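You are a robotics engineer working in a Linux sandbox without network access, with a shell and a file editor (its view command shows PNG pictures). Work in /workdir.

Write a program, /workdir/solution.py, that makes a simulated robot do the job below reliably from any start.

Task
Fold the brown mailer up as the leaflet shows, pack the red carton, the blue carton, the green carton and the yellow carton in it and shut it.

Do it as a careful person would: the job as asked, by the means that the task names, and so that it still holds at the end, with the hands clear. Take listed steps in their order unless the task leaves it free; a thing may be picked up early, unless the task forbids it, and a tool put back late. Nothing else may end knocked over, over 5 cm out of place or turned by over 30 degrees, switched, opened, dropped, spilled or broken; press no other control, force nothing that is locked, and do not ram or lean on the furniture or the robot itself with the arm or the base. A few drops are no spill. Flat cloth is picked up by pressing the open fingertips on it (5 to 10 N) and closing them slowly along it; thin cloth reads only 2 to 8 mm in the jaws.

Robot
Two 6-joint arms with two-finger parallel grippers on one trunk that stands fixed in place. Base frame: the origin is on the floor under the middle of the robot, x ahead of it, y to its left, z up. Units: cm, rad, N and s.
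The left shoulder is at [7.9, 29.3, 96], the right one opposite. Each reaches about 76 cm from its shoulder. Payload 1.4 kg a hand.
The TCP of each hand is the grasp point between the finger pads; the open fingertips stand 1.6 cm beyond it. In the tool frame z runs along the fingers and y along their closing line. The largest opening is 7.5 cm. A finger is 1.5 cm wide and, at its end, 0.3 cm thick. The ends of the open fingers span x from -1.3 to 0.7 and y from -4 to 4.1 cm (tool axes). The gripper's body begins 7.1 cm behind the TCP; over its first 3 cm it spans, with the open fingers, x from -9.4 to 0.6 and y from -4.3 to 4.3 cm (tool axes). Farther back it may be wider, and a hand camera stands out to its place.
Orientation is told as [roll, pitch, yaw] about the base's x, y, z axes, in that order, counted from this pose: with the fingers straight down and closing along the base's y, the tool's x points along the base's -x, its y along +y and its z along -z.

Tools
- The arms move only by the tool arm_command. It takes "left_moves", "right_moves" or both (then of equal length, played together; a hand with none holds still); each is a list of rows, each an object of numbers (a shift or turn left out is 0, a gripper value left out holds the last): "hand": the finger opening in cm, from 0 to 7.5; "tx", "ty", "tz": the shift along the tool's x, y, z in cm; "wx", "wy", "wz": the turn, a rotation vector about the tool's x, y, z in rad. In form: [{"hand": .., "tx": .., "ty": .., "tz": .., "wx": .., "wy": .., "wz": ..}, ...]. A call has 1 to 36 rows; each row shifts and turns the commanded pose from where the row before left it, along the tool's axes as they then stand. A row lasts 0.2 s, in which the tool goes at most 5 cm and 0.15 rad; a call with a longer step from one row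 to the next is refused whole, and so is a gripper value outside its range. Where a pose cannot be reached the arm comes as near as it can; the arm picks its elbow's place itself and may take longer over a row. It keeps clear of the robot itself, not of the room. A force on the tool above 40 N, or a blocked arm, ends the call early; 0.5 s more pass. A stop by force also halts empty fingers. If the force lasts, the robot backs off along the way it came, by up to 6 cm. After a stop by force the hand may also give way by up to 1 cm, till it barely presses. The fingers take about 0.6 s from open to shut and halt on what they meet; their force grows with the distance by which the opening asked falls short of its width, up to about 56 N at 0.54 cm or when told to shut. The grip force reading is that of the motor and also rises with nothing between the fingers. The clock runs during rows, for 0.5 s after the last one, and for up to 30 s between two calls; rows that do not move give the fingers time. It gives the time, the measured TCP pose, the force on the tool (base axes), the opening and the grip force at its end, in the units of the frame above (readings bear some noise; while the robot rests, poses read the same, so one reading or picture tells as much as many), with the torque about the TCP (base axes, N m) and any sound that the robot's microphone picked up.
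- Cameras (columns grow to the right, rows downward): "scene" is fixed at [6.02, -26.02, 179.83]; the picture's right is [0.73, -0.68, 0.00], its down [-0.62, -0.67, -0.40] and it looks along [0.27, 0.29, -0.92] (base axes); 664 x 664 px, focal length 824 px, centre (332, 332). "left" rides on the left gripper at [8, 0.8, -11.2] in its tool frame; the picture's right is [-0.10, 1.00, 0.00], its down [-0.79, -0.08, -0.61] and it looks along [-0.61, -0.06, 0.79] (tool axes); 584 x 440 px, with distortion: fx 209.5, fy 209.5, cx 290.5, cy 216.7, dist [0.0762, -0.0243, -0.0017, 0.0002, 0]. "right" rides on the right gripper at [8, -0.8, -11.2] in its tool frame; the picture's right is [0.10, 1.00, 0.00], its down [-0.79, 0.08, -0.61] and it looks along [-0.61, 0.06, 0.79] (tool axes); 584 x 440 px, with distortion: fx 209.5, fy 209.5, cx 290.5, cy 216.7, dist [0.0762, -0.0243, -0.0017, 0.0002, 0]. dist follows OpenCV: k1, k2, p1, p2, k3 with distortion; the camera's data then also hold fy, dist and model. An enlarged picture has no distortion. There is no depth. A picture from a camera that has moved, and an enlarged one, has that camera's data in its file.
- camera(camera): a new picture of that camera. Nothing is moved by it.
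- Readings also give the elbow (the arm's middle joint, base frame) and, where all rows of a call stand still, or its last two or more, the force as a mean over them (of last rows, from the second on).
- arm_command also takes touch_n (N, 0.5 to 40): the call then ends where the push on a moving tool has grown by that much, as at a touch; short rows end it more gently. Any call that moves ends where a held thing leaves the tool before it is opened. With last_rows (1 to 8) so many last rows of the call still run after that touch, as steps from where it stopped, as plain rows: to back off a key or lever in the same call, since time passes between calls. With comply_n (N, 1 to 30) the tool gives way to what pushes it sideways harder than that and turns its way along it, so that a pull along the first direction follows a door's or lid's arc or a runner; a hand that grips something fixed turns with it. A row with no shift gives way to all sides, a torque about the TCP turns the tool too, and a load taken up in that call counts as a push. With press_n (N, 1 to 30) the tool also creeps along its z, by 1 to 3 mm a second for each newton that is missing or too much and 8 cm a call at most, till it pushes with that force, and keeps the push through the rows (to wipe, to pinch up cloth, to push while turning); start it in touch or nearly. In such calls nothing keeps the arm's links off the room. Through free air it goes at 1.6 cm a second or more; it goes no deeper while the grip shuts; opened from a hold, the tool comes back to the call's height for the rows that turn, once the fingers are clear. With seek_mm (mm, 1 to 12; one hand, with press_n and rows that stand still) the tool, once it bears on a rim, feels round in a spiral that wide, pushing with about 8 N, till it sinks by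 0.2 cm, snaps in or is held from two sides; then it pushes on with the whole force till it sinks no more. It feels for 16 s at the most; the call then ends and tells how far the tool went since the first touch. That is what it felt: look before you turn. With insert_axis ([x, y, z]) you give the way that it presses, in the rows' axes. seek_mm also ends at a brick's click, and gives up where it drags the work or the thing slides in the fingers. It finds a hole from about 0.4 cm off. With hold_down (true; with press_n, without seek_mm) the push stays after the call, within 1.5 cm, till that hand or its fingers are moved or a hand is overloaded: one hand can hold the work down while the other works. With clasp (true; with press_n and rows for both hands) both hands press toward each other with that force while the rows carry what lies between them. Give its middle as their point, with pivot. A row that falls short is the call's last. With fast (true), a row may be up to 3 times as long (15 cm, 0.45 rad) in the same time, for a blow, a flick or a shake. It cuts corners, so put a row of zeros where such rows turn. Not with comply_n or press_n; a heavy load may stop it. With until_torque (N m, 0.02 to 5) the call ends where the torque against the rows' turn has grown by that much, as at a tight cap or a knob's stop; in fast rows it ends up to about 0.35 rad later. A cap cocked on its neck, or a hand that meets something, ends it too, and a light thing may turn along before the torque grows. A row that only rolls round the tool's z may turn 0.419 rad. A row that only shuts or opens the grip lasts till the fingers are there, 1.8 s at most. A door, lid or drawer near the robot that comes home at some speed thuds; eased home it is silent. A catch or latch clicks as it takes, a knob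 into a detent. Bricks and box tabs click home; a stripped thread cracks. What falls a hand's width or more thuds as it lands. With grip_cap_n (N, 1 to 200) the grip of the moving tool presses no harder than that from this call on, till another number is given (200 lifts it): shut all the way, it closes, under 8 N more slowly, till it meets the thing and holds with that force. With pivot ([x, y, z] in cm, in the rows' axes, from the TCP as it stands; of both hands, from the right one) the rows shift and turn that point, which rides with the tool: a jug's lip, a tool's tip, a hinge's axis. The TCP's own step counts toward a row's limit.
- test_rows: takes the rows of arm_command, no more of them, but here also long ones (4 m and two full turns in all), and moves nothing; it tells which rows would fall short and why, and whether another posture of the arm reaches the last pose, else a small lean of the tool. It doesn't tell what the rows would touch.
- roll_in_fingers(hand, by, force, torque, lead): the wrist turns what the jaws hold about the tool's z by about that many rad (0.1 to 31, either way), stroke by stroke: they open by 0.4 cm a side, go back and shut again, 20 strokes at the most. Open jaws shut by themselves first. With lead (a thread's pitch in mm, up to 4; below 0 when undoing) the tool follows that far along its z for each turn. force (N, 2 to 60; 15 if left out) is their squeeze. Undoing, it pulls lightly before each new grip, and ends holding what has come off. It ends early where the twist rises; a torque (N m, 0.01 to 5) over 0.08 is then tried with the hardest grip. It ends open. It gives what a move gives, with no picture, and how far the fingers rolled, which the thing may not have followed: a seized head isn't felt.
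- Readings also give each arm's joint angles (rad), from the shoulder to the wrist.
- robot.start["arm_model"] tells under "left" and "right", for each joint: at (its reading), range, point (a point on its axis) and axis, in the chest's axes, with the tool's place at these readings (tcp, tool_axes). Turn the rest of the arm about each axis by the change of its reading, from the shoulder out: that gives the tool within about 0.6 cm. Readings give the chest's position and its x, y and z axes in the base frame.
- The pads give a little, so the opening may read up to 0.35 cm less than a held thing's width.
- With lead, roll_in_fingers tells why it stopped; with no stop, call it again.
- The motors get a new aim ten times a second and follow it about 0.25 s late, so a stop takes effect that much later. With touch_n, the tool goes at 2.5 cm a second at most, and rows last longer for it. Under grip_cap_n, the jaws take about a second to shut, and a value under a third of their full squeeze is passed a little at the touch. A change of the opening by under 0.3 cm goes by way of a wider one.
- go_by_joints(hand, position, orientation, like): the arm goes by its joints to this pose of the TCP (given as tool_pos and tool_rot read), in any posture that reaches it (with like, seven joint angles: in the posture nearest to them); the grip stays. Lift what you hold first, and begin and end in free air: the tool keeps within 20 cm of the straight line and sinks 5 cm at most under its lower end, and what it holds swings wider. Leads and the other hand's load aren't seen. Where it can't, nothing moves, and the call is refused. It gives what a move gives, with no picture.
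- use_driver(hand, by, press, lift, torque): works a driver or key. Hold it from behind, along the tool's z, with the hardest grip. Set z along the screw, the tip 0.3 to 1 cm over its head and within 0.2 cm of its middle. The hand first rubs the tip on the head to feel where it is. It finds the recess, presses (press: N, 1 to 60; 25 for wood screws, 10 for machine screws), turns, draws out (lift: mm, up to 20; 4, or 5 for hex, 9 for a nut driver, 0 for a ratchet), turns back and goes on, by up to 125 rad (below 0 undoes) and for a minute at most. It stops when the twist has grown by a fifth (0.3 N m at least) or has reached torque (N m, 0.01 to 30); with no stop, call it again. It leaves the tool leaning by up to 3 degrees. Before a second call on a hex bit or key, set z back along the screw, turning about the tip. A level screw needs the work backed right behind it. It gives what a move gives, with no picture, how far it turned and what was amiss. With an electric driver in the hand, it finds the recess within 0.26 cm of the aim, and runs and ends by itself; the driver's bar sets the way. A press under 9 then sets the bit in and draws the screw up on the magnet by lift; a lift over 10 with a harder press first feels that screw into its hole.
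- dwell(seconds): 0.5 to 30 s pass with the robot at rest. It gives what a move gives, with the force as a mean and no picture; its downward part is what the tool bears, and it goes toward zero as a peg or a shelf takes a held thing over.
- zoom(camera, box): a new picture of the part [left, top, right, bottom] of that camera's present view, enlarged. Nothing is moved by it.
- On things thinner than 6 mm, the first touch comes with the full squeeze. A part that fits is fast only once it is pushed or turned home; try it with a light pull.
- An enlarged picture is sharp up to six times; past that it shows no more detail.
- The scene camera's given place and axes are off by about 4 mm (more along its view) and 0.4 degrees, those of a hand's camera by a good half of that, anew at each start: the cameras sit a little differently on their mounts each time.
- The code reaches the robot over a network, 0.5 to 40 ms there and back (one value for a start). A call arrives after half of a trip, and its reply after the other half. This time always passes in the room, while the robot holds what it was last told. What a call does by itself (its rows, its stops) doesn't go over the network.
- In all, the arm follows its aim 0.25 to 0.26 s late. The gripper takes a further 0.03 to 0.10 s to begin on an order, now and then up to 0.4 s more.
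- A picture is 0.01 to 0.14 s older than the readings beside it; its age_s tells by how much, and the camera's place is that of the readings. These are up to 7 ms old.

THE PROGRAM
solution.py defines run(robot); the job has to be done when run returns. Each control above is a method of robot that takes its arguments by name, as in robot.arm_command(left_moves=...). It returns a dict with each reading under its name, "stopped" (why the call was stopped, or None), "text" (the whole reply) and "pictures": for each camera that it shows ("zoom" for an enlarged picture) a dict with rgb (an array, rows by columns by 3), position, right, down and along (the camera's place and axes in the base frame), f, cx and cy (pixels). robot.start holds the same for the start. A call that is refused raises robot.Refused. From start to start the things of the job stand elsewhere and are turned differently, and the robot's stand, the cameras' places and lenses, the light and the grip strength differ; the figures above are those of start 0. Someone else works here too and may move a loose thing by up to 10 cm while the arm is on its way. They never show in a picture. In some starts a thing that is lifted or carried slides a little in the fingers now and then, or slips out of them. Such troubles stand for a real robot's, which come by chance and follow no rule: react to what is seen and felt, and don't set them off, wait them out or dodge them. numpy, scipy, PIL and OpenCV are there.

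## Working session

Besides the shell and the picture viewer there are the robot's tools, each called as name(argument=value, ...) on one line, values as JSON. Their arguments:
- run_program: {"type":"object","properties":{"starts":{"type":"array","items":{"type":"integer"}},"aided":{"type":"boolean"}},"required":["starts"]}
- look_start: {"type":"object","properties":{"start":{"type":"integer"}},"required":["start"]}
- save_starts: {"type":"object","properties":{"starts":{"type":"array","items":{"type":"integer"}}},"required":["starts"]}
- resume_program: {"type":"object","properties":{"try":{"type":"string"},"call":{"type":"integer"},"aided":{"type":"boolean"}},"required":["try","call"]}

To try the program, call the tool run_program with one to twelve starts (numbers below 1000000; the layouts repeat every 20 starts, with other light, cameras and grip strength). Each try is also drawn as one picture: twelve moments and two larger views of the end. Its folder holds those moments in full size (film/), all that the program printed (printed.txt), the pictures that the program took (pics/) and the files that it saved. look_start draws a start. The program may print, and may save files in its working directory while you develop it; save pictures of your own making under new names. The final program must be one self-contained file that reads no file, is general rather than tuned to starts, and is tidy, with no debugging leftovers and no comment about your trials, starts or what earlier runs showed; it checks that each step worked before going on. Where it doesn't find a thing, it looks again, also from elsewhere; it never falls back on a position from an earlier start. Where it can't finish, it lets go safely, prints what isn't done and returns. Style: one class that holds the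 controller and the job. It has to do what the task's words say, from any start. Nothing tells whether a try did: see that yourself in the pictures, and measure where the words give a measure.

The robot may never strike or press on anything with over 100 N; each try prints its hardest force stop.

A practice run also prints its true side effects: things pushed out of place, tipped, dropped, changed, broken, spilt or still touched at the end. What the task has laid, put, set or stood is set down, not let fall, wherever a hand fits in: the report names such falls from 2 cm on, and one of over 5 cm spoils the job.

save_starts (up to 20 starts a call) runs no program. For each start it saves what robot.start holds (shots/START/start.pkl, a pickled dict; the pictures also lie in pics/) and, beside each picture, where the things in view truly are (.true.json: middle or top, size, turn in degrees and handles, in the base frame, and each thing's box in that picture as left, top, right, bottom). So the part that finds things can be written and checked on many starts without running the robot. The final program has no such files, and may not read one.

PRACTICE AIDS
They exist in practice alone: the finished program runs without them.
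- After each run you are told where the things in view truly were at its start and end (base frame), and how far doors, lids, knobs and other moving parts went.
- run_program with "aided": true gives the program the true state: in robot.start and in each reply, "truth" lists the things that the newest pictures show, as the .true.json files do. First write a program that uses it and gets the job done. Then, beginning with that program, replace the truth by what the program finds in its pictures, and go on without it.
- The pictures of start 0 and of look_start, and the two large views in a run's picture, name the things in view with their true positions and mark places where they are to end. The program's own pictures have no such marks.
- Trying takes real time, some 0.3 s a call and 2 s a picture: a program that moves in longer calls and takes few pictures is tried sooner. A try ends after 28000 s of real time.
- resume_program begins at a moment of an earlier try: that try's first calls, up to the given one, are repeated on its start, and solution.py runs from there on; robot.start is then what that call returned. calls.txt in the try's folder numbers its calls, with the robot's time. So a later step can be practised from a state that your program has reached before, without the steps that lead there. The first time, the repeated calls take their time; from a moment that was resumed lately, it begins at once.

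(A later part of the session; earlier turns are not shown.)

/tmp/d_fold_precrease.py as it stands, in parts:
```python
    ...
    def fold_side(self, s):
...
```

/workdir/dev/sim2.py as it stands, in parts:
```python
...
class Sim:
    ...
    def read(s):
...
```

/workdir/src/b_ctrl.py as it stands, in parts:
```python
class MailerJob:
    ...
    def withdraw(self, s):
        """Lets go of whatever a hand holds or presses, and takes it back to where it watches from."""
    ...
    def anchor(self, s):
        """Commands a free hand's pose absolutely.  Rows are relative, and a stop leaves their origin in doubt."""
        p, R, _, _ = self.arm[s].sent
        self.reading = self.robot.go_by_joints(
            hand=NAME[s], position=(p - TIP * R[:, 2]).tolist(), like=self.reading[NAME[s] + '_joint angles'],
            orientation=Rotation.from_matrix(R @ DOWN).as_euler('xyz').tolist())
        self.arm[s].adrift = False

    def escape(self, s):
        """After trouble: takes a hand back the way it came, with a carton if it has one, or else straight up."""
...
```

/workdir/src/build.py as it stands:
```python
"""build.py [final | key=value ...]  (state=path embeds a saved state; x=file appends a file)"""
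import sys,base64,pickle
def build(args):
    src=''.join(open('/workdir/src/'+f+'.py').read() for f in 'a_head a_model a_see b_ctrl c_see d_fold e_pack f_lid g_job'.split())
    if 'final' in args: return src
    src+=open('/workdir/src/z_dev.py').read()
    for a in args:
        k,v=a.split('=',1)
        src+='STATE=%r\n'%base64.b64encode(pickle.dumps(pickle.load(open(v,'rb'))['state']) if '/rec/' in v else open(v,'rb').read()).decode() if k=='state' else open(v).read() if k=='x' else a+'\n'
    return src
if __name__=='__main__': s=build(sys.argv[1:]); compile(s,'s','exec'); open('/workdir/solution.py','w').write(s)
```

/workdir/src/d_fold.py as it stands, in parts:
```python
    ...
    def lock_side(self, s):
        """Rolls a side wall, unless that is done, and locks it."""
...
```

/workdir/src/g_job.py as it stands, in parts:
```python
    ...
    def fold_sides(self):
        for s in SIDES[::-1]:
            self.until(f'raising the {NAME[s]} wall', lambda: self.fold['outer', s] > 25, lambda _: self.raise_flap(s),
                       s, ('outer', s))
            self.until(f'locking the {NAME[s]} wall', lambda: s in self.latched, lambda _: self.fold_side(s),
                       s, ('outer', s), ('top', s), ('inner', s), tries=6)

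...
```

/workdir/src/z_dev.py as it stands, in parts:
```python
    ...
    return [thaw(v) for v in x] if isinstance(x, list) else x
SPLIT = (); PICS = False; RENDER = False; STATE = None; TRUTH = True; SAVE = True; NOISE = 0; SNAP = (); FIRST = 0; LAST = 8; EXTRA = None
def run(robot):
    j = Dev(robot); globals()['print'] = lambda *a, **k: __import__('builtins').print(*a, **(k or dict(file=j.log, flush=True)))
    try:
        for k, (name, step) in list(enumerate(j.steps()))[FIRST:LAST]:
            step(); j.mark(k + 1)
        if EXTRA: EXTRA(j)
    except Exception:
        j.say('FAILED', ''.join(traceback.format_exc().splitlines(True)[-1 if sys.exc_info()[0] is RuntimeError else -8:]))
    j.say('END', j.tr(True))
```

```bash
cd /workdir; cat src/d_fold.py
```

```text
    # ------------------------------------------------------------------ holding the mailer

    def press_down(self, s, u, v, force=23):
        """Holds the mailer by pressing a part of it on the table."""
        if self.arm[s].holds == (u, v):
            return
        self.withdraw(s)
        R, p = stance(inward=8), vec(u, v, CARD)
        self.approach(s, Way(p + 11 * Z + 2 * V, R, 0), Way(p + 3.5 * Z, R))
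        self.go(s, Way(p), Way(force=-force * Z), step=0.6)
        self.arm[s].holds = (u, v)

    def pinch(self, s, part):
        """Shuts the fingers and checks that card is between them."""
        self.arm[s].holds = part
        self.go(s, Way(grip=0), wait=0.6, grip_cap_n=200)
        if not 0.12 < self.width(s) < 0.8:
            raise InterruptedError(f'the fingers missed the {part}')

    def carry(self, s, pose):
        """Slides the pinched mailer to a pose."""
        way = self.aim(s)
        self.box = np.array(pose)
        self.go(s, way, step=0.8, carrying=True)

    def hold_front(self, s):
        """Holds the mailer in its place by its upright front wall."""
        if self.arm[s].holds == 'front' and self.width(s) > 0.12:
            return
        self.free_hands()
        R, hinge = stance(-90, 3, 42), vec(-HALF_U, 2.5, CARD / 2)
        p = arc(hinge, -U, Z, 3.5, self.fold['front'])
        self.approach(s, Way(vec(-6, 14, 12), stance(-70, inward=35), 4), Way(p + 4 * Z, R))
        self.go(s, Way(p), step=1.5)
        self.pinch(s, 'front')
        self.carry(s, self.work)
        self.go(s, Way(force=-12 * Z))
        self.look()

    def lid_grip(self, angle, out=0.0):
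        """The pinch on the side of the lid, or `out` cm short of it, with the back wall at an angle."""
        R = stance(-90, inward=70)
        way = Way(vec(HALF_U, 6.2, 8) - out * R[:, 2], R)
        way = swung(way, BACK_HINGE + WALL * Z, turn(y=-self.fold['lid']))
        return swung(way, BACK_HINGE, turn(y=90 - angle))

    def hold_lid(self, s):
        """Pinches the upright lid between its hinge and its wing."""
        if self.arm[s].holds == 'lid' and self.width(s) > 0.12:
            return
        self.free_hands()
        angle = self.fold['back']
        self.approach(s, self.lid_grip(angle, 11)._replace(grip=5))
        self.go(s, self.lid_grip(angle), step=2)
        self.pinch(s, 'lid')

    def free_hands(self):
        """Takes both hands off the mailer, and looks how it lies then."""
        busy = any(self.arm[s].way_out for s in SIDES)
        for s in sorted(SIDES, key=lambda s: self.arm[s].holds is not None):
            self.withdraw(s)
        if busy:
            self.look()

    # ------------------------------------------------------------------ back and front walls

    def pry_ear(self, s, push):
        """Lifts a back ear off the table by the friction of a fingertip pushed against its edge."""
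        def at(radius, angle):
            return arc(vec(7.3, EAR_V + 0.25, 0), V, Z, radius, angle)
        self.approach(s, Way(at(EAR + 0.8, 0) + 6 * Z, stance(), 0))
        self.go(s, Way(at(EAR + 0.7, 0) + Z), step=2)
        self.go(s, Way(at(EAR + 0.5, 0)), Way(force=-4.5 * Z), step=0.4)
        self.move({s: [Way(at(EAR, 0), force=vec(0, -min(push, 8), -4.5))],
                   -s: [Way(force=vec(0, -0.35 * push, -24))]}, step=0.4, wait=0.4)
        self.go(s, *[Way(at(EAR, a), force=-np.interp(a, [27, 42], [push, 3.2]) * V)
                     for a in (7, 15, 22, 28, 35, 42)], step=0.35, wait=1)
        self.move({s: [Way(at(EAR + 1, 0) + 3.7 * Z, force=0 * Z)], -s: [Way(force=-23 * Z)]}, step=1)

    def lift_back(self, s, attempt):
        """Starts the back wall's crease by its ear, and draws the blank to the work place by it."""
        ear = ('back ear', s)
        self.press_down(-s, 6.5, 5)
        if self.fold[ear] < 10:
            return self.pry_ear(s, 10.5 + min(attempt, 4) / 2 if self.fold[ear] < 5 else 6)

        def lower_finger(p, R, grip):
            return Way(p - R[:, 1] * grip / 2, R, grip)
        flat, R = stance(inward=30), stance(ahead=-15, inward=30)
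        p = arc(vec(7, EAR_V, CARD / 2), V, Z, 1.5, 60)
        R = stance(ahead=-15 + self.strain(s, Way(p, R)), inward=30)
        self.approach(s, lower_finger(vec(7, 14.8, 5), flat, 4))
        self.go(s, lower_finger(vec(7, 13.8, 0.35), flat, 4), step=1.5)
        self.go(s, lower_finger(vec(7, 12, 0.35), flat, 4), *[lower_finger(p, R, g) for g in (4, 3, 2, 1, 0)], step=0.8)
        self.pinch(s, 'ear')
        self.withdraw(-s)

        def raised(angle, out=0):
            return swung(Way(p - out * R[:, 2], R), BACK_HINGE, turn(y=-angle))
        self.go(s, *map(raised, np.linspace(10, 68, 6)), step=0.6, wait=4, carrying=True)
        self.go(s, *map(raised, (57, 46, 36)), step=0.8, carrying=True)
        self.arm[s].way_out = [raised(36, 7)]
        self.carry(s, self.work)
        self.fold.update({'back': 35, ear: 30})

    def crease(self, s, wall, touch, angle):
        """Presses a wall down to an angle, as hard as it takes, and keeps it there while the crease sets.

        `touch` gives the fingertip's waypoint for a distance from the hinge and an angle.
        """
        end, force, held, reached = END[wall], 5, 0, 137
        for _ in range(13):
            goal = min(reached + 4, angle)
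            way = touch(4.6, goal)
            self.go(s, way._replace(force=vec(-end * (0.8 + 0.15 * force), 0, -force)), step=1, wait=1)
            u, _, z = arc(0, end * U, Z, 4.6, goal) + self.tip(s) - way.p
            reached = np.degrees(np.arctan2(z, end * u))
            force = np.clip(force + np.clip(1.5 * (angle - reached), -4, 7), 0, 30)
            held += reached > angle - 2
            if held == 4:
                break

    def fold_back(self, s, angle):
        """Folds the back wall far over, so that it springs back to upright."""
        def touch(radius, angle, force=0.0, v=-3, inward=8, ahead=-6):
            normal = arc(0, Z, -U, 1, angle)
            p = arc(BACK_HINGE + v * V, U, Z, radius, angle) + 0.6 * U - CARD / 2 * normal
            return Way(p, stance(0, ahead, inward), 0, force * normal)
        self.press_down(-s, 0, 16.8)
        self.look()
        start = self.fold['back'] + 0.7 * self.fold['lid'] - 13
        self.approach(s, touch(17, start + 20, 0, 18, 50, 25), touch(17, start, 0, 13, 50, 28))
        self.go(s, touch(17, start, 0, 5.8, 50, 28), step=2.5)
        self.go(s, *[touch(17, a, 0, 5.8, 50, (110 - a) / 3.3) for a in np.linspace(start, 86, 5)[1:]], step=1.5)
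        self.arm[s].way_out = [Way(vec(11, 5, 11), stance(inward=25)), Way(vec(10, 19, 13))]
        self.go(s, touch(16, 88, 0, 2, 35, -3), touch(11, 90, 0, -2, 28, -4), step=1.5)
        crank = [touch(9.5, 95, 1, -3, 24, -4), touch(9, 102, 1.8, -3, 18, -3), touch(9, 112, 2, -3, 12, -3),
                 touch(8.5, 122, 2.2), touch(7, 131, 2.5), touch(4.9, 137, 4)]
        self.go(s, *crank, step=1)
        self.crease(s, 'back', touch, angle)
        self.go(s, *[way._replace(force=0 * Z) for way in crank[::-1]], touch(10, 82, 0, 0, 22, 0), step=1.2)
        self.fold.update({'back': 86, ('back ear', LEFT): -25, ('back ear', RIGHT): -25})

    def lift_front(self, s):
        """Starts the front wall's crease.  Pressing the back wall down tips it up, so that it can be pinched."""
        def grip(slope, angle, out=0):
            hinge = arc(BACK_HINGE + 3.5 * V, -U, Z, 2 * HALF_U, slope)
            R = stance(-90, 90 - max(angle, 52), 20)
            return Way(arc(hinge, -U, Z, 3.2, angle) - out * R[:, 2], R)
        self.press_down(-s, 8.5, 5.5, 10)
        self.fold['base'] = self.fold['back'] = self.fold['back'] - 3
        self.look()
        slope = self.fold['base']
        start = slope + self.fold['front']
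        self.approach(s, Way(vec(-8, 15, 15), stance(-60, 20, 25), 7), grip(slope, start, 4.5))
        self.go(s, grip(slope, start), step=1.2)
        self.pinch(s, 'front')
        self.withdraw(-s)
        self.go(s, grip(slope, 52), grip(slope / 2, 65), grip(7, 77), grip(4, 90), grip(2, 102),
                step=0.8, wait=2.5, carrying=True)
        self.go(s, grip(1, 85), grip(0, 70), grip(0, 58), step=0.9, carrying=True)
        self.arm[s].way_out = [grip(0, 60, 5), Way(vec(-8, 15, 13), stance(-60, 15, 25))]
        self.fold.update({'front': 52, 'base': 0})
        self.carry(s, self.work)

    def fold_front(self, s, angle):
        """Folds the front wall far over, so that it springs back to upright."""
        def touch(radius, angle, force=0.0):
            normal = arc(0, Z, U, 1, angle)
            p = arc(vec(-HALF_U, -3.5, CARD / 2), -U, Z, radius, angle) - 0.25 * U - CARD / 2 * normal + 0.2 * Z
            return Way(p, stance(-90, np.interp(angle, [55, 100], [20, 10]), 20), 0, force * normal)
        self.press_down(-s, 0, 16.8)
        self.look()
        rest = self.fold['front']
        start = touch(4.6, rest - 20)
        self.approach(s, Way(vec(-8, 14, 13), stance(-60, 15, 25), 0), Way(start.p + vec(0, 2, 6), start.R))
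        self.go(s, start, step=2)
        self.go(s, *[touch(4.5, a, min((a - rest) / 12, 3.8)) for a in np.linspace(rest, 135, 5)], step=0.9)
        self.look()
        self.crease(s, 'front', touch, angle)
        self.go(s, *[touch(4.6, a) for a in (135, 110, 85, 65)], step=1.2)
        self.fold.update({'front': 86, ('front ear', LEFT): -25, ('front ear', RIGHT): -25})

    # ------------------------------------------------------------------ ears and side walls

    def fold_ear(self, s, wall, angle):
        """Pushes an ear round its hinge with the shut fingers."""
        end, ear = END[wall], (wall + ' ear', s)
        up = arc(0, end * U, Z, 1, self.fold[wall])
        inside = np.cross(up, end * V)
        hinge = vec(end * HALF_U, EAR_V, CARD / 2) + 1.6 * up

        def touch(a):
            p = arc(hinge, V, inside, 3.4, a) - arc(0, inside, -V, 0.5, a)
            if wall == 'front':
                return Way(p, stance(-90, inward=35), 0)
            return Way(p, turn(z=np.interp(a, [-30, 20, 120], [-8, 10, 55])) @ stance(inward=47), 0)

        def push(a):
            return touch(a)._replace(force=arc(0, inside, -V, 1.3, a))
        self.hold_front(-s)
        first = min(self.fold[ear], 60)
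        start = touch(max(first - 25, -65))
        self.approach(s, Way(start.p + vec(0, 5, 6), start.R, 0))
        self.go(s, Way(start.p + vec(end, 2.5, 1.5)), start, step=2)
        self.go(s, *map(push, np.linspace(first, angle, 8)), step=1, wait=3)
        self.go(s, touch(110)._replace(force=0 * Z), touch(80), touch(50), step=1.5)
        self.arm[s].way_out = [Way(touch(50).p + vec(0, 4, 5), touch(50).R)]
        self.fold[ear] = 75

    def square_back(self, s):
        """Pushes the back wall upright, so that its ears lie low enough for the side walls to go over them."""
        behind = 8.5 + 15 * cos(self.fold['back'])
        self.approach(s, Way(vec(behind, 17, 11), stance(inward=45), 0), Way(vec(behind, 6.8, 4.3)))
        self.go(s, Way(vec(5.7, 6.8, 4.3), force=-2.2 * U), step=0.8, wait=3)
        self.withdraw(s)
        self.fold['back'] = 89
        self.look()

    def raise_flap(self, s):
        """Creases a side flap upward.  The other hand lifts the mailer for the fingers to get under it."""
        self.hold_front(-s)
        held = self.aim(-s)
        self.approach(s, Way(vec(FLAP_U, 24, 6), stance(inward=48), 0))
        self.go(-s, Way(force=0 * Z), swung(Way(held.p + 3 * Z, held.R), HALF_V * V, turn(x=-2.5)), step=1)
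        self.go(s, Way(vec(FLAP_U, 22.5, 0.7)), Way(vec(FLAP_U, 19, 0.7)), step=1.2)
        self.go(-s, held, Way(force=-12 * Z), step=1)
        self.go(s, *[on_flap(a, a, 1.4) for a in (20, 40, 60, 78, 98)], step=1, wait=2)
        self.go(s, *[on_flap(a, a, 0) for a in (80, 60, 40)], step=1.5)
        self.arm[s].way_out = [Way(vec(FLAP_U, 22, 10))]
        self.fold.update({('outer', s): 48, ('front ear', s): 87, ('back ear', s): 85})

    def roll_wall(self, s):
        """Rolls the end of a raised side flap over the ears and down into the box."""
        def straddle(wall, end, force):
            inner = on_flap(wall, end, force)
            outer = arc(vec(FLAP_U, HALF_V, CARD / 2), V, Z, np.interp(end - wall, [55, 105, 165], [4.85, 3, 1.8]), wall)
            return pads(inner.p, outer - arc(0, Z, -V, 0.33, wall), R[:, 2], inner.force * Z)
        if not self.latched:
            self.square_back(s)
        R, rest, curl = stance(ahead=24), self.fold['outer', s], self.fold['top', s] + self.fold['inner', s]
        if curl < 60:
            start = on_flap(rest - 10, rest + curl - 10, 0)
            self.approach(s, start._replace(p=start.p + vec(0, 6, 3)))
            self.go(s, *[on_flap(a, a + curl, 1.4) for a in np.linspace(rest - 10, 95, 4)], step=1)
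            self.go(s, on_flap(90, max(120, 95 + curl), 2.3), step=0.7)
        else:
            start = straddle(rest - 8, rest + curl - 25, 0)
            self.approach(s, start._replace(p=start.p - 7 * start.R[:, 2]))
            self.go(s, start, *[straddle(a, a + curl - 12, 0) for a in np.linspace(rest, 90, 4)], step=1)
        for end in (145, 170, 195, 210, 225, 240, 250):
            if end > 80 + curl:
                self.go(s, straddle(90, end, 2.5), step=0.4)
        self.fold.update({('outer', s): 90, ('top', s): 80, ('inner', s): 100,
                          ('front ear', s): 90, ('back ear', s): 90})

    def seat_tab(self, s):
        """Squeezes a rolled wall, which brings its tab to the slot, and draws the pinch down until the tab clicks."""
        R, clicks = stance(ahead=24), self.clicks
        for lift in (0.1, 0.3, 0.3):
            self.go(s, Way(vec(FLAP_U, 8.5, self.tip(s)[2] + lift), R, 0, 0 * Z), step=0.3, wait=0.8)
            if self.width(s) < 1.1:
                break
        for squeeze in (13, 7, 19):
            if self.clicks == clicks and self.width(s) < 1.1:
                self.go(s, Way(force=0 * Z), Way(grip=1.4), wait=0.4)
                self.go(s, Way(vec(FLAP_U, 8.5, 2)), Way(grip=0), step=0.3, wait=0.8, grip_cap_n=squeeze)
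            for part in (1, 1.5, 1.8):
                if self.clicks == clicks and self.tip(s)[2] > 1.1:
                    self.go(s, Way(force=-min(part * squeeze, 30) * Z), wait=0.6)
        self.go(s, Way(force=0 * Z))
        self.go(s, Way(grip=3), wait=0.4, grip_cap_n=200)
        if self.clicks > clicks:
            self.latched.add(s)

    def lock_side(self, s):
        """Rolls a side wall, unless that is done, and locks it."""
        self.hold_front(-s)
        ways = [Way(vec(-4, 18, 14), stance(ahead=24), 4), Way(vec(-4.6, 8.2, 10), stance(ahead=24))]
        if self.fold['top', s] + self.fold['inner', s] < 155:
            self.roll_wall(s)
        else:
            self.approach(s, *ways)
            self.go(s, Way(vec(FLAP_U, 8, 2.2)), step=1.2)
        self.seat_tab(s)
        self.arm[s].way_out = ways[::-1]
```

```bash
cd /workdir; cat src/e_pack.py src/f_lid.py
```

```text
    # ------------------------------------------------------------------ cartons

    def obstacles(self, but):
        """Blocks that a hand must keep out of: robot, leaflet, mailer and all cartons but one."""
        far = self.table[1, 0]
        blocks = [BEAM, Block(vec(far + 11.5, 0, 0), vec(20, 200, 7)),
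                  Block(vec(far + 14.5, 0, 0), vec(20, 200, 30))]
        blocks += [carton for colour, carton in self.cartons.items() if colour != but]
        if self.fold['back'] > 45:
            lid = self.box + (HALF_U - 0.4) * vec(cos(self.box[2]), sin(self.box[2]), 0)
            blocks += [Block(self.box, vec(11.5, 19, 6.3)), Block(lid, vec(2.5, 25.5, 15)), Block(lid, vec(3.5, 16, 21))]
        return blocks

    def room(self, s, way, colour):
        """How far a hand at a waypoint is from everything but one carton."""
        p, R, grip, _ = self.to_base(s, way)
        points = p + hand_points(grip) @ R.T
        return min(gap(points, block) for block in self.obstacles(colour))

    def route(self, s, start, goal, colour):
        """Waypoints that take a hand to a goal, round the side of the mailer if need be."""
        def room(ways):
            return min(self.room(s, between(a, b, part), colour)
                       for a, b in zip([start] + ways, ways) for part in (0.2, 0.4, 0.6, 0.8, 1))
        routes = [[goal]] + [[way._replace(p=vec(way.p[0], max(way.p[1], v), way.p[2])) for way in (start, goal)] + [goal]
                             for v in (17, 20, 23, 26)]
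        return max(routes, key=lambda ways: min(room(ways), 0.8))

    def grasps(self, s, colour, carton, packing):
        """The grasps by which a hand can take a carton, best first.  Only some will do for packing."""
        middle = self.to_box(s, frame(carton.pose)[0]).p + max(carton.size[2] - 1.15, 0.8) * Z
        yaw = s * (carton.pose[2] - self.box[2])
        if packing:
            choices = product((0,), (20, 12, 28, 35), (0, 180))
        else:
            choices = product((0, 12, -12, 24, -24), (15, 30, 40, 46), (0, 180, 90, 270))
        for skew, lean, side in choices:
            across = carton.size[0 if side % 180 else 1]
            if across > 6 and abs(skew) > 15:
                continue
            R = turn(z=yaw + side + skew) @ stance(ahead=lean)
            for grip in (min(across + 2.6, 7.5), across + 1.2):
                way = Way(middle, R, grip)
                if self.room(s, way, colour) > 0.3 and self.strain(s, way) < (2 if packing else 5):
                    yield way
                    break

    def pick(self, s, colour, grasp):
        """Grasps a carton and lifts it a little."""
        above = grasp._replace(p=grasp.p + 5 * Z)
        self.approach(s, *self.route(s, self.aim(s)._replace(grip=7.5), above, colour))
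        misfit, seen = self.see_carton(s, colour, self.cartons[colour])
        moved = seen.pose - self.cartons[colour].pose if seen else None
        if misfit > 0.4 or np.linalg.norm(moved[:2]) > 1 or abs(sin(moved[2])) > 0.12:
            raise InterruptedError(f'the {colour} carton is not where it was')
        grasp = grasp._replace(p=self.to_box(s, frame(seen.pose)[0]).p + grasp.p[2] * Z)
        self.go(s, grasp, step=1.2)
        self.go(s, Way(grip=0), wait=0.8, grip_cap_n=25)
        if self.width(s) < 1.5:
            raise InterruptedError(f'the fingers missed the {colour} carton')
        self.arm[s].holds = colour
        lifted = Way(grasp.p + 3 * Z, grasp.R, self.width(s))
        self.go(s, Way(lifted.p), step=1.2, carrying=True)
        return lifted

    def bring(self, s, colour, start, goal, *onward):
        """Carries a carton low over the table to a goal, and on through further waypoints."""
        ways = [Way(way.p, way.R) for way in (*self.route(s, start, goal._replace(grip=start.grip), colour), *onward)]
        self.go(s, *ways, step=2.5, carrying=True)

    def put_down(self, s, way):
        """Sets the held carton down and opens the fingers a little."""
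        self.go(s, Way(way.p, way.R), step=0.7, carrying=True)
        self.go(s, Way(grip=min(self.width(s) + 0.85, 7.5)), wait=0.4, grip_cap_n=200)
        self.arm[s].holds, self.arm[s].trail = None, []

    def shift_carton(self, colour, spots):
        """Moves a carton to the first of some spots where it can be picked up well for packing."""
        carton = self.cartons[colour]
        for s in self.hands_for(colour):
            grasp = next(self.grasps(s, colour, carton, False), None)
            for spot, spin in product(spots if grasp else (), (0, -30, 30, -60, 60, -90, 90)):
                there = Block(vec(*spot, carton.pose[2] + s * spin), carton.size)
                place = Way(self.to_box(s, frame(there.pose)[0]).p + (grasp.p[2] + 0.1) * Z,
                            turn(z=spin) @ grasp.R, grasp.grip)
                if (min(gap(block_points(there), block) for block in self.obstacles(colour)) > 1
                        and self.room(s, place, colour) > 0.3 and self.strain(s, place) < 3
                        and any(self.grasps(s, colour, there, True))):
                    self.bring(s, colour, self.pick(s, colour, grasp), place._replace(p=place.p + 3 * Z))
                    self.arm[s].way_out = [Way(place.p + 7 * Z)]
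                    self.put_down(s, place)
                    self.cartons[colour] = there
                    return True
        return False

    def hands_for(self, colour):
        """Both hands, the one on a carton's side of the mailer first."""
        return SIDES if self.to_box(LEFT, frame(self.cartons[colour].pose)[0]).p[1] > 0 else SIDES[::-1]

    def in_the_way(self, block, work):
        """Whether the blank would meet a block on its way to a work place, or the hands there."""
        points = block_points(block)
        poses = [self.box + part * (work - self.box) for part in (0.4, 0.7, 1)]
        blocks = [Block(pose, size) for pose in poses for size in (vec(10.6, 41.2, 3), vec(19, 26.5, 3))]
        return min(gap(points, other) for other in blocks + [Block(work, vec(7, 45, 3))]) < 0.5

    def choose_work_place(self):
        """Picks where to fold: well on the table, square to the robot and, if possible, clear of the cartons."""
        nearest = max(37.0, self.box[0] - 4.5)
        places = [vec(x, y, 0) for x in (nearest, nearest + 1.5)
                  for y in np.linspace(self.table[0, 1] + 17.5, self.table[1, 1] - 17.5, 15)]
        self.work = min(places, key=lambda place: place[0] + 0.05 * place[1] ** 2 + 0.1 * abs(place[1] - self.box[1])
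                        + 4 * sum(self.in_the_way(carton, place) for carton in self.cartons.values()))

    def clear_away(self, colour):
        """Moves a carton out of the work place, to the nearest free spot."""
        carton, (origin, axes) = self.cartons[colour], frame(self.box)
        blank = [(origin + panel.outline @ axes.T)[:, :2].astype('f4') for panel in PANELS.values()]
        spots = [vec(x, y) for x, y in product(*[np.arange(low + 2.5, high - 2.4, 1.0) for low, high in self.table.T])
                 if max(cv2.pointPolygonTest(outline, (x, y), True) for outline in blank) < -4
                 and not self.in_the_way(Block(vec(x, y, 0), vec(6, 6, 2)), self.work)]
        return self.shift_carton(colour, sorted(spots, key=lambda spot: np.linalg.norm(spot - carton.pose[:2]))[:60])

    def is_packed(self, colour):
        """Whether a carton lies in the box, clear of where wings and tuck come down."""
        u, v, z = np.array([self.to_box(LEFT, p).p for p in block_points(self.cartons[colour])]).T
        return u.min() > -4.45 and u.max() < 5.5 and np.abs(v).max() < 7.45 and z.max() < 4

    def pack(self, colour):
        """Puts a carton in the next free quarter of the box, or first where it is easier to take."""
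        carton = self.cartons[colour]
        for s in self.hands_for(colour):
            grasp = next(self.grasps(s, colour, carton, True), None)
            if grasp:
                break
        else:
            s = self.hands_for(colour)[0]
            spots = [self.to_base(s, Way(vec(u, v, 0))).p[:2] for v in (16, 18) for u in (0, -3, 3, 12)]
            if not self.shift_carton(colour, spots):
                raise RuntimeError(f'the {colour} carton cannot be reached')
            return
        others = [self.to_box(s, frame(other.pose)[0]).p[:2] for name, other in self.cartons.items() if name != colour]
        u, v, ahead = max(((1.8, 3.5, 13), (-2.1, 3.5, -8), (1.8, -3.5, 13), (-2.1, -3.5, -8)),
                          key=lambda slot: min([2.5] + [np.linalg.norm(other - slot[:2]) for other in others]))
        lean = np.degrees(np.arccos(-grasp.R[2, 2]))
        level, R, low = stance(-90, 0, lean), stance(-90, ahead, lean), grasp.p[2]
        beside, over = Way(vec(-1.5, 15.5, low + 7.3), level), Way(vec(min(u, -0.3), v, low + 7.3), R)
        self.bring(s, colour, self.pick(s, colour, grasp), Way(vec(-1.5, 16.5, low + 3), level), beside, over)
        self.arm[s].way_out = [Way(vec(u, v, low) + 4 * turn(y=-ahead) @ Z), over, beside]
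        self.settle(s, Way(vec(u - 0.03 * ahead, v, low + 2.9)), step=1.2, carrying=True)
        self.put_down(s, Way(vec(u, v, low + CARD + 0.35), R))
        self.cartons[colour] = Block(vec(*self.to_base(s, Way(vec(u, v, 0))).p[:2], self.box[2] + 90), carton.size)

    # ------------------------------------------------------------------ the lid

    def lid_frame(self, angle):
        """The lid's hinge, the way along the lid from it, and the lid's inward normal."""
        slope = self.fold['back'] + angle
        return arc(BACK_HINGE, U, Z, WALL, self.fold['back']), arc(0, U, Z, 1, slope), arc(0, Z, -U, 1, slope)

    def curl(self, s, hinge, out, inside, R, radius, force, start, angle):
        """Folds a flap of the lid: one fingertip goes round with it, the other stays behind the lid."""
        def touch(a, push=0.0):
            tip = arc(0, out, inside, radius, a) - arc(0, inside, -out, CARD / 2 + 0.35 * max(cos(a), 0), a)
            grip = max(tip @ inside + np.interp(a, [90, 130], [0.7, 0.2]), 0)
            along = cos(a) * np.interp(a, [110, 140], [1, 0.3]) * inside - sin(a) * out
            return Way(hinge + tip - grip / 2 * inside, R, grip, push * along)
        self.go(s, Way(hinge + radius * out - 2.5 * inside, R, 0), step=2.5)
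        self.go(s, *[touch(a, force * (a >= start)) for a in np.linspace(0, angle, 7)], step=0.8, wait=4)
        self.go(s, *[touch(a) for a in np.linspace(angle, 45, 5)[1:]], step=1.5)
        self.arm[s].way_out.insert(0, Way(touch(45).p + 4 * out, R))

    def fold_tuck(self, s, angle):
        self.hold_lid(-s)
        self.go(-s, Way(force=-8 * Z))
        self.look()
        hinge, along, inside = self.lid_frame(self.fold['lid'])
        hinge = hinge + LID * along + 2 * V
        R = stance(-90, 90 - self.fold['back'] - self.fold['lid'], 25)
        self.approach(s, Way(vec(5, 18, 21), R, 0), Way(hinge + 7 * along - 2.5 * inside + 4 * V, R))
        self.curl(s, hinge, along, inside, R, 3.6, 4.2, self.fold['tuck'], angle)
        self.fold['tuck'] = 56

    def fold_wing(self, s, angle):
        if self.arm[-s].holds != 'lid':
            self.hold_front(-s)
        hinge, along, inside = self.lid_frame(self.fold['lid'])
        hinge = hinge + 4 * along + WING_V * V
        R = stance(-90, 90 - self.fold['back'] - self.fold['lid'], 72)
        self.approach(s, Way(hinge + 9 * V - 2.5 * inside + Z, R, 0))
        self.curl(s, hinge, V, inside, R, 3.1, 2.5, self.fold['wing', s], angle)
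        self.fold['wing', s] = 82

    def shut_lid(self, s, bend):
        """Brings the lid down between two fingertips, one of which bends the tuck in behind the front wall."""
        pointing = stance(-90, inward=25)[:, 2]

        def on_lid(angle, radius, gap=0.0):
            hinge, along, inside = self.lid_frame(angle)
            return hinge + radius * along - (CARD / 2 + gap) * inside

        def on_tuck(angle, tuck):
            hinge, along, inside = self.lid_frame(angle)
            return arc(hinge + LID * along, along, inside, 3.3, tuck) - arc(0, inside, -along, CARD / 2, tuck)

        def both(angle, tuck, radius, gap=0.0):
            return pads(on_tuck(angle, tuck), on_lid(angle, radius, gap), pointing)

        def lid_only(angle, radius, grip, slope):
            p = on_lid(angle, radius)
            return pads(arc(p, -U, -Z, grip, slope), p, pointing)
        self.free_hands()
        lid, tuck = self.fold['lid'], self.fold['tuck']
        radii = ([0, 30, 50], [7.6, 5.2, 4.6])
        start = both(lid, tuck - 10, np.interp(lid, *radii), 1.2)
        self.approach(s, Way(vec(3, 16, 22), start.R, start.grip), Way(start.p + 5 * Z, start.R))
        self.go(s, start, step=1.5)
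        self.go(s, *[both(lid, a, np.interp(lid, *radii), 0.4) for a in np.linspace(tuck, 100, 3)], step=0.7)
        self.go(s, *[both(a, np.interp(a, [20, 50], [100, bend]), np.interp(a, *radii))
                     for a in np.linspace(lid + 3, 70, 8)], step=0.7)
        self.go(s, lid_only(74, 5, 6.3, 8), lid_only(82, 6, 6.3, 3), lid_only(90, 6.5, 3, 0), step=0.7)
        self.go(s, Way(force=-5 * Z), wait=7)
        self.arm[s].way_out = [Way(vec(-3, 0, 8)), Way(vec(-3, 2, 16)), Way(vec(0, 16, 18))]
        self.fold.update({'lid': 90, 'tuck': 90, ('wing', LEFT): 90, ('wing', RIGHT): 90})
```

```bash
cd /workdir; cat src/a_see.py src/c_see.py
```

```text
# A camera: place, axes (right, down, along), focal length, centre, distortion and picture size.
Camera = namedtuple('Camera', 'p R f centre dist size')

# A picture with its camera: colours, how brown and how light it is, and the depth of what blocks the view.
View = namedtuple('View', 'camera hsv brown light blocked')


def camera_of(picture):
    axes = np.column_stack([picture['right'], picture['down'], picture['along']])
    return Camera(np.array(picture['position'], float), Rotation.from_matrix(axes).as_matrix(),
                  vec(picture['f'], picture.get('fy', picture['f'])), vec(picture['cx'], picture['cy']) - 0.5,
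                  picture.get('dist'), np.array(picture['rgb'].shape[1::-1]))


def mounted(lens, p, R, fit):
    """The camera of a hand that is at a pose."""
    return lens._replace(p=p + R @ (lens.p + fit[18:21]), R=R @ turn(*fit[21:]) @ lens.R)


def fit_arm(arm, sightings):
    """An arm's calibration, from pairs of joint readings and the place that its camera had."""
    stiffness = np.repeat([0.03, 0.2, 0.1, 0.3], 6)

    def misfit(fit):
        errors = [stiffness * fit]
        for q, seen in sightings:
            p, R = true_pose(arm, q, fit)
            camera = mounted(arm.lens, p, R, fit)
            swing = seen.R @ camera.R.T
            errors += [seen.p + swing @ (p - camera.p) - p, 17 * cv2.Rodrigues(swing)[0][:, 0]]
        return np.concatenate(errors)
    now = misfit(arm.fit)
    slopes = np.column_stack([(misfit(arm.fit + step) - now) / 0.05 for step in 0.05 * np.eye(24)])
    return arm.fit - np.linalg.lstsq(slopes, now, rcond=None)[0]


def depth(camera, points):
    return (points - camera.p) @ camera.R[:, 2]


def project(camera, points):
    local = (points - camera.p) @ camera.R
    flat = local[..., :2] / np.maximum(local[..., 2:], 0.5)
    if camera.dist is not None:
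        k1, k2, p1, p2, k3 = camera.dist
        r2 = np.minimum((flat ** 2).sum(-1, keepdims=True), 3.3)
        flat = flat * (1 + r2 * (k1 + r2 * (k2 + r2 * k3)) + 2 * (flat @ vec(p2, p1))[..., None]) + r2 * vec(p2, p1)
    return flat * camera.f + camera.centre


def grey_of(picture):
    """The colour that grey has for a camera, from a picture that is mostly grey."""
    rgb = cv2.blur(picture['rgb'].astype('f4'), (5, 5)).reshape(-1, 3)
    rgb = rgb[rgb[:, 1] >= np.percentile(rgb[:, 1], 40)] + 1
    return np.median(rgb / rgb[:, 1:2], axis=0)


def view_of(picture, grey, camera, solids):
    """Prepares a picture.  `solids` are the corners of convex things that may block the view."""
    rgb = cv2.GaussianBlur(picture['rgb'].astype('f4') / grey, (0, 0), 0.7)
    blocked = np.full(rgb.shape[:2], 1e3, 'f4')
    for points in sorted(solids, key=lambda points: -depth(camera, points).min()):
        nearest = depth(camera, points).min()
        if nearest > 2:
            hull = cv2.convexHull(project(camera, points).astype('i4'))
            cv2.fillConvexPoly(blocked, hull, nearest)
            cv2.polylines(blocked, [hull], True, nearest, int(min(1 + camera.f[0] / nearest, 30)))
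    brown = (rgb[..., 0] - rgb[..., 2]) / (rgb[..., 0] + rgb[..., 2] + 12)
    return View(camera, cv2.cvtColor(rgb, cv2.COLOR_RGB2HSV), np.clip(brown / 0.25, 0, 1.3),
                np.log(rgb.sum(2) + 30), blocked)


def sample(view, image, points):
    """An image's values where some points appear; nan outside the picture."""
    pixels = project(view.camera, points)
    return map_coordinates(image, [pixels[..., 1], pixels[..., 0]], order=1, cval=np.nan)


def in_sight(view, points):
    return sample(view, view.blocked, points) > depth(view.camera, points) + 1


def first_hit(eye, points, shape):
    """The first panel on the ray to each point, and how far beyond the point it lies."""
    origins, axes = shape
    starts, rays = np.einsum('ki,kij->kj', eye - origins, axes)[:, None], unit(points - eye) @ axes
    reach = -starts[..., 2] / (rays[..., 2] + 1e-9)
    cells = np.clip((starts[..., :2] + reach[..., None] * rays[..., :2] + 30) * 10 + 0.5, 0, 599).astype(int)
    reach[(PANEL_MAP[cells[..., 1], cells[..., 0]] != np.arange(len(axes))[:, None]) | (reach < 0)] = np.inf
    return reach.argmin(0), reach.min(0) - np.linalg.norm(points - eye, axis=1)


def contours(view, shape):
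    """Points on the visible edges of the mailer.

    With each come its outward normal across the line of sight, its panel, and whether it is on the silhouette.
    """
    origins, axes = shape
    panel, eye = EDGES.panel, view.camera.p
    points, along, out = (np.einsum('nij,nj->ni', axes[panel], part) for part in EDGES[1:])
    points += origins[panel]
    face, rays = axes[panel, :, 2], unit(points - eye)
    across = np.cross(rays, along)
    normals = unit(across) * np.sign(dot(across, out))[:, None]
    near_face = -face * np.sign(dot(face, rays))[:, None]
    points += CARD / 2 * near_face * np.where(dot(near_face, normals) > 0, 1, 0.5)[:, None]
    behind, drop = first_hit(eye, points + 0.4 * normals, shape)
    distinct = (drop * np.abs(dot(face, rays)) > 1) | (np.abs(dot(axes[behind, :, 2], face)) < 0.7)
    seen = (distinct & (drop > -0.7) & (first_hit(eye, points, shape)[1] > -0.6)
            & (np.linalg.norm(across, axis=1) > 0.3) & in_sight(view, points))
    return points[seen], normals[seen], panel[seen], np.isinf(drop[seen])


def find_edges(view, points, normals, silhouette, radius):
    """How far along its normal the edge in the picture lies from each point, and how clear it is (0 to 1)."""
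    step = np.maximum(radius / 7, 0.6 * depth(view.camera, points) / view.camera.f[0])
    probes = points[:, None] + (normals * step[:, None])[:, None] * np.arange(-11, 12)[:, None]
    brown, light = (np.diff(sample(view, image, probes)) for image in (view.brown, view.light))
    slopes = np.nan_to_num(np.where(silhouette[:, None], -brown, 1.5 * np.abs(light)))
    strength = np.lib.stride_tricks.sliding_window_view(slopes, 6, 1) @ vec(0.3, 0.7, 1, 1, 0.7, 0.3)
    before, middle, after = strength[:, :-2], strength[:, 1:-1], strength[:, 2:]
    peaks = np.clip(middle, 0, 0.7) * (middle > np.maximum(before, after))
    best = np.arange(len(points)), (peaks * np.exp(-(np.arange(-7, 8) / 8) ** 2)).argmax(1)
    fine = np.clip((after - before)[best] / (4 * middle - 2 * before - 2 * after + 1e-9)[best], -0.5, 0.5)
    return (best[1] - 7 + fine) * step, np.clip((peaks[best] - 0.15) / 0.3, 0, 1)


def fit_edges(views, state, slack, camera_slack, radii):
    """Moves the mailer's model and the cameras so that its edges lie on those in the pictures.

    `state` is x, y, yaw and the hinges' angles; `slack` is how far each may be off, and
    `camera_slack` that of each camera, in cm and degrees.  Gives the new state and views,
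    and for each view the number of silhouette points that match and the number in sight.
    """
    slack = np.r_[slack, np.repeat(camera_slack, 3)]
    moved, views, count = np.zeros(len(slack)), list(views), len(state)
    for radius in radii:
        shape = origins, axes = shape_of(state)
        pivots = origins + np.einsum('kij,kj->ki', axes, [panel.pivot for panel in PANELS.values()])
        hinges = np.einsum('kij,kj->ki', axes, [panel.axis for panel in PANELS.values()])
        rows, offsets, weights, matches = [], [], [], []
        for k, view in enumerate(views):
            points, normals, panel, silhouette = contours(view, shape)
            offset, clear = find_edges(view, points, normals, silhouette, radius)
            row = np.zeros((len(points), len(slack)))
            row[:, :2] = normals[:, :2]
            row[:, 2] = np.radians(np.cross(points - frame(state)[0], normals)[:, 2])
            row[:, 3:count] = CARRIES[panel] * np.radians(
                np.cross(points, normals) @ hinges.T - normals @ np.cross(hinges, pivots).T)
            row[:, count + 6 * k:][:, :6] = -np.c_[normals, np.radians(np.cross(points - view.camera.p, normals))]
            rows.append(row * slack)
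            offsets.append(offset)
            weights.append(clear * np.where(silhouette, 1, 0.3 * (radius < 0.8)))
            matches.append((((clear > 0) & (np.abs(offset) < 0.15))[silhouette].sum(), silhouette.sum()))
        rows, offsets, weights = map(np.concatenate, (rows, offsets, weights))
        change = np.zeros(len(slack))
        for scale in (radius / 2, radius / 4, radius / 5, radius / 5):
            weighted = rows.T * weights / (scale ** 2 + (offsets - rows @ change) ** 2) / 6
            change = np.linalg.solve(weighted @ rows + np.eye(len(slack)), weighted @ offsets - moved)
        moved += change
        change *= slack
        state = state + change[:count]
        views = [view._replace(camera=view.camera._replace(p=view.camera.p + shift, R=turn(*swing) @ view.camera.R))
                 for view, (shift, swing) in zip(views, change[count:].reshape(-1, 2, 3))]
    return state, views, np.array(matches)


def search_pose(views, state, reach, swing):
    """The state, shifted and turned as far as need be, whose silhouette fits the pictures best."""
    shifts = np.array(list(product(np.arange(-reach, reach + 0.1, 1.2), repeat=2))) @ np.eye(2, 3)
    found = []
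    for yaw in np.arange(-swing, swing + 1, 5):
        turned, score = np.r_[state[:2], state[2] + yaw, state[3:]], 0
        for view in views:
            points, normals, _, silhouette = contours(view._replace(blocked=view.blocked + 1e3), shape_of(turned))
            points, normals = points[silhouette][::2] + shifts[:, None], normals[silhouette][::2]
            inside, outside = (sample(view, view.brown, points + side * normals).clip(0.3, 0.7) for side in (-0.9, 0.9))
            score = score + np.nansum((inside - outside) * in_sight(view, points), axis=1)
        turned[:3] += shifts[np.argmax(score)]
        found.append((np.max(score), turned))
    return max(found, key=lambda pair: pair[0])[1]


def fit_carton(view, colour, area):
    """The block on the table that best explains a patch of a carton's colour, after its misfit in cm."""
    hue, saturation, value = view.hsv.transpose(2, 0, 1)
    middle, spread, least = HUES[colour]
    mask = (np.abs((hue - middle + 180) % 360 - 180) < spread) & (saturation > least) & (value * saturation > 14)
    camera, fits = view.camera, [(np.inf, None)]
    pixels = np.argwhere(cv2.medianBlur(mask.astype('u1'), 3))[:, ::-1]
    rays = np.c_[(pixels - camera.centre) / camera.f, np.ones(len(pixels))] @ camera.R.T
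    spots = (camera.p + rays * (TABLE + 1.5 - camera.p[2]) / np.minimum(rays[:, 2:], -1e-3))[:, :2]
    some = spots[((spots > area[0]) & (spots < area[1])).all(1)]
    if len(some) < 25:
        return fits[0]
    some = some[::len(some) // 300 + 1]
    centre = some[(np.linalg.norm(some - some[:, None], axis=2) < 4).sum(1).argmax()]
    for _ in range(3):
        near = np.linalg.norm(spots - centre, axis=1) < 6.5
        centre = spots[near].mean(0)
    ways = np.array([(cos(a), sin(a)) for a in range(0, 360, 10)]).T * depth(camera, vec(*centre, TABLE)) / camera.f[0]
    extent = (pixels[near] @ ways).max(0)

    def misfit(pose, size):
        return (project(camera, block_points(Block(pose, size))) @ ways).max(0) - extent - 0.07
    for order, doubt in (((0, 1, 2), 1), ((0, 2, 1), 2.5), ((1, 2, 0), 3.5)):
        size = CARTON[list(order)]
        start = min((vec(*centre, yaw) for yaw in range(0, 180, 15)), key=lambda pose: misfit(pose, size).std())
        fit = least_squares(misfit, start, args=(size,), loss='soft_l1', f_scale=0.08, x_scale=(1, 1, 20))
        fits.append((np.abs(fit.fun).mean() * doubt, Block(fit.x, size)))
    return min(fits, key=lambda pair: pair[0])



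    # ------------------------------------------------------------------ seeing

    def solids(self):
        """The corners of the robot's convex parts."""
        parts = [corners(vec(5, y, 82.9), vec(11.8, 6, 3)) for y in range(-36, 37, 12)]
        for s in SIDES:
            p, R = self.hand_pose(s)
            parts += [p + part @ R.T for part in hand_parts(self.width(s))]
            _, shoulder, elbow, wrist, hand, _ = forward(self.arm[s], self.read_joints(s))[2]
            parts += [np.r_[corners(a, 3.6), corners(b, 3.6)]
                      for a, b in ((shoulder, elbow), (elbow + 5 * Z, wrist), (wrist, hand))]
        return parts

    def camera(self, eye):
        """A camera as it really stands, and its axes as the robot gives them."""
        if eye == SCENE:
            return self.scene, self.given_scene.R
        arm = self.arm[eye]
        return mounted(arm.lens, *self.hand_pose(eye), arm.fit), self.read_pose(eye)[1] @ arm.lens.R

    def view(self, eye, points=None):
        """Takes a picture: the whole one, or an enlarged one of the part that holds some points."""
        camera, given = self.camera(eye)
        if points is None:
            picture = self.robot.camera(camera=NAME[eye])['pictures'][NAME[eye]]
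        else:
            pixels = project(camera, points)
            low = np.clip(pixels.min(0), 0, camera.size - 80)
            box = np.r_[low, np.clip(pixels.max(0), low + 80, camera.size)].astype(int).tolist()
            picture = self.robot.zoom(camera=NAME[eye], box=box)['pictures']['zoom']
        taken = camera_of(picture)
        return view_of(picture, self.grey[eye], taken._replace(p=camera.p, R=camera.R @ given.T @ taken.R), self.solids())

    def state(self):
        return np.r_[self.box, list(self.fold.values())]

    def eyes(self):
        """The scene camera and those of the hands that are not at work."""
        return [SCENE] + [s for s in SIDES if not self.arm[s].way_out]

    def mailer_views(self, margin):
        origins, axes = shape_of(self.state())
        points = origins[EDGES.panel] + np.einsum('nij,nj->ni', axes[EDGES.panel], EDGES.point)
        return [self.view(eye, np.vstack([corners(point, vec(margin, margin, 1)) for point in points[::8]]))
                for eye in self.eyes()]

    def look(self, *hinges):
        self.mailer_views(3)

    def park(self, s, x=26, y=44, z=23):
        """Takes a hand out to its side of the robot."""
        self.go(s, self.to_box(s, vec(x, s * y, TABLE + z))._replace(grip=7.5))

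    def find_blank(self, camera_slack=(0, 0)):
        """Finds the flat blank; with some slack, also corrects the scene camera's place by it."""
        flat = np.zeros(len(HINGES))
        for spot in ((26, 44, 23), (16, 52, 30), (36, 40, 30), (30, 30, 34)):
            for s in SIDES:
                self.park(s, *spot)
            view = self.view(SCENE, corners(vec(41, 0, TABLE), vec(32, 40, 0)))
            state = search_pose([view], np.r_[34, 0, 0, flat], 24, 50)
            state, (view,), ((matched, seen),) = fit_edges(
                [view], state, np.r_[30, 30, 90, flat], camera_slack, (2, 1.4, 1, 0.6, 0.4, 0.4))
            if matched > max(0.8 * seen, 70):
                self.box, self.scene = state[:3], view.camera
                return self.note_table()
        raise RuntimeError('the mailer was not found')

    def note_table(self):
        """Notes the area in which the blank and the cartons lie."""
        origin, axes = frame(self.box)
        points = np.vstack([origin + EDGES.point @ axes.T, *map(block_points, self.cartons.values())])[:, :2]
        self.table = np.array([points.min(0), points.max(0)])

    def viewpoint(self, s, target, distance, *angles):
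        """The waypoint from which a hand's camera looks past the fingers at a point."""
        mirror = vec(1, s, 1)
        R = mirror[:, None] * stance(*angles) * mirror
        return self.to_box(s, target - R @ (distance * vec(-0.25, 0, 0.97) + self.arm[s].lens.p), R)._replace(grip=7.5)

    def calibrate(self, s):
        """Learns where a hand really is from pictures of the flat blank, taken in many postures."""
        arm, sightings = self.arm[s], []
        target = self.to_base(s, Way(vec(5, 1, 0))).p
        for distance, *angles in POSTURES:
            way = self.viewpoint(s, target, distance, *angles)
            way = next((raised for raised in (way._replace(p=way.p + up * Z) for up in range(0, 13, 2))
                        if raised.p[2] > 8 and self.room(s, raised, None) > 3.5), None)
            if way is None or self.strain(s, way) > 25:
                continue
            self.go(s, way, wait=0.4)
            _, (view,), ((matched, seen),) = fit_edges(
                [self.view(s)], self.state(), 0 * self.state(), (2, 6), (4, 3, 2, 1.4, 1, 0.6, 0.4, 0.4))
            if matched > max(0.85 * seen, 70):
                sightings.append((self.read_joints(s), view.camera))
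                arm.fit = fit_arm(arm, sightings)
        self.go(s, Way(self.aim(s).p + 6 * Z))
        return len(sightings) >= 9

    def survey(self):
        """Finds the blank, calibrates both hands on it, and finds the cartons."""
        self.find_blank((0.5, 0.5))
        for s in SIDES:
            for _ in range(3):
                before, enough = self.box, self.calibrate(s)
                self.find_blank()
                if enough and np.abs(self.box - before).max() < 0.4:
                    break
                self.arm[s].fit[:] = 0
            else:
                raise RuntimeError(f'the {NAME[s]} hand could not be calibrated')
        self.free_hands()
        self.find_cartons()
        self.note_table()

    def carton_area(self):
        return self.table + vec(-1, 1)[:, None] * vec(10, 20)

    def find_cartons(self, colours=COLOURS):
        """Finds cartons with the scene camera; the hands look from several places for those that are hidden."""
        area = self.carton_area()
        best = {colour: self.see_carton(SCENE, colour, self.cartons.get(colour)) for colour in colours}
        for spot, eye in [(None, SCENE), *product((None, vec(0, 3, 0), vec(10, 16, 0), vec(-2, 16, 0)), SIDES)]:
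            missing = [colour for colour in colours if best[colour][0] > (0.12 if spot is None else 0.25)]
            if not missing:
                break
            if spot is not None:
                self.approach(eye, self.viewpoint(eye, self.to_base(eye, Way(spot)).p, 40, -60, 15, 15))
            wide = self.view(eye, corners(vec(*area.mean(0), TABLE), vec(*np.ptp(area, axis=0) / 2, 0)))
            for colour in missing:
                found = self.see_carton(eye, colour, fit_carton(wide, colour, area)[1])
                best[colour] = min(best[colour], found, key=lambda pair: pair[0])
            if spot is not None:
                self.withdraw(eye)
        for colour, (misfit, carton) in best.items():
            if misfit > 0.7:
                raise RuntimeError(f'the {colour} carton was not found')
            self.cartons[colour] = carton

    def see_carton(self, eye, colour, guess):
        """Takes a close look at where a carton should be.  Gives the misfit and the block that is seen."""
        if guess is None:
            return np.inf, None
        view = self.view(eye, corners(frame(guess.pose)[0] + Z, vec(6, 6, 2)))
        return fit_carton(view, colour, self.carton_area())
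```

```bash
cd /workdir; cat dev/ed.py; cat dev/b.sh; cat dev/v.sh; cat dev/rec.py; cat dev/last.py
python3 - <<'E'
import re
p='src/g_job.py'; s=open(p).read()
s=s.replace("self.fold_side(s)","self.lock_side(s)")
s=s.replace("""is not None):
            self.withdraw(s)

    def until""","""is not None):
            self.escape(s)

    def until""")
open(p,'w').write(s)
p='src/z_dev.py'; s=open(p).read()
s=s.replace("""    try:
        for k, (name, step)""","""    try:
        if ANCHOR: [j.anchor(h) for h in SIDES if not j.arm[h].holds]
        for k, (name, step)""").replace("SPLIT = ();","ANCHOR = False; SPLIT = ();")
open(p,'w').write(s)
E
python3 src/build.py state=runs/059_start14/rec/0319.pkl FIRST=4 LAST=8 ANCHOR=True
```

```text
def ed(f,*pairs):
    f='/workdir/src/'+f+'.py'; s=open(f).read()
    for a,b in zip(pairs[::2],pairs[1::2]):
        assert a in s,('missing',a); s=s.replace(a,b)
    open(f,'w').write(s)
def fn(f,name,new):
    "replace a whole function/method"
    import re
    f='/workdir/src/'+f+'.py'; s=open(f).read(); m=re.search(r'^( *)def '+name+r'\(',s,re.M); ind=len(m.group(1))
    e=re.search(r'\n\n+(?= {0,%d}\S|\Z)'%ind,s[m.start():]); end=m.start()+e.start() if e else len(s)
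    open(f,'w').write(s[:m.start()]+new.strip('\n')+s[end:] if new else s[:m.start()]+s[m.start()+e.end():])
# b.sh LOG : very brief view
grep "^--\|!!\|MARK\|FAILED\|\[\|END\|Error\|^[a-z]" $1 | sed 's/^  look //' | uniq | cut -c1-${2:-130}
# v.sh LOG : brief view
grep -v " withdraw [lr] \| approach [lr] \|^  look box[^[]*$" $1 | cut -c1-${2:-170}
import sys,time,json,glob; sys.path[:0]=['/workdir/dev','/workdir/src']
from build import build
exec(compile(build([]),'sol','exec'))
class Play:
    def __init__(s,pic): s.pic=pic
    def camera(s,camera): return dict(pictures={camera:s.pic})
    def zoom(s,**k): return dict(pictures=dict(zoom=s.pic))
def raw(f):
    d=pickle.load(open(f,'rb')); d['f']=f; return d
def load(d):
    if isinstance(d,str): d=raw(d)
    j=MailerJob.__new__(MailerJob); j.__dict__.update(thaw(d['state'])); pic=dict(d['pic']); pic['rgb']=cv2.imdecode(pic['rgb'],1); j.robot=Play(pic); j.rgb=pic['rgb']; j.n=d['n']
    return j,j.view(j.why['eye'])
def draw(rgb,v,state,col=(0,255,0)):
    P,N,k,sil=contours(v,shape_of(state)); im=rgb[...,::-1].copy(); e=cv2.Canny((v.blocked<999).astype('u1')*255,50,100)>0; im[e]=(255,0,0)
    for p,s in zip(project(v.camera,P),sil): cv2.circle(im,tuple((p*4).astype(int)),6,col if s else (0,0,255),-1,cv2.LINE_AA,2)
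    return im
def sheet(ims,cols,size,out='/tmp/m.png'):
    T=[]
    for im in ims:
        k=size/max(im.shape[:2]); im=cv2.resize(im,None,fx=k,fy=k,interpolation=cv2.INTER_AREA); t=np.zeros((size,size,3),'u1'); t[:im.shape[0],:im.shape[1]]=im[:size,:size]; T.append(t)
    T+=[T[0]*0]*(-len(T)%cols); cv2.imwrite(out,np.vstack([np.hstack(T[i:i+cols]) for i in range(0,len(T),cols)]))
from rec import *
F=sorted(glob.glob('/workdir/runs/%s*/rec/*.pkl'%sys.argv[1])); F=[f for f in F if int(f[-8:-4]) in map(int,sys.argv[4:])] if sys.argv[4:] else F[-int(sys.argv[2]):]
sheet([cv2.imdecode(raw(f)['pic']['rgb'],1)[...,::-1] for f in F],2 if len(F)==4 else min(len(F),3),int(sys.argv[3]))
```

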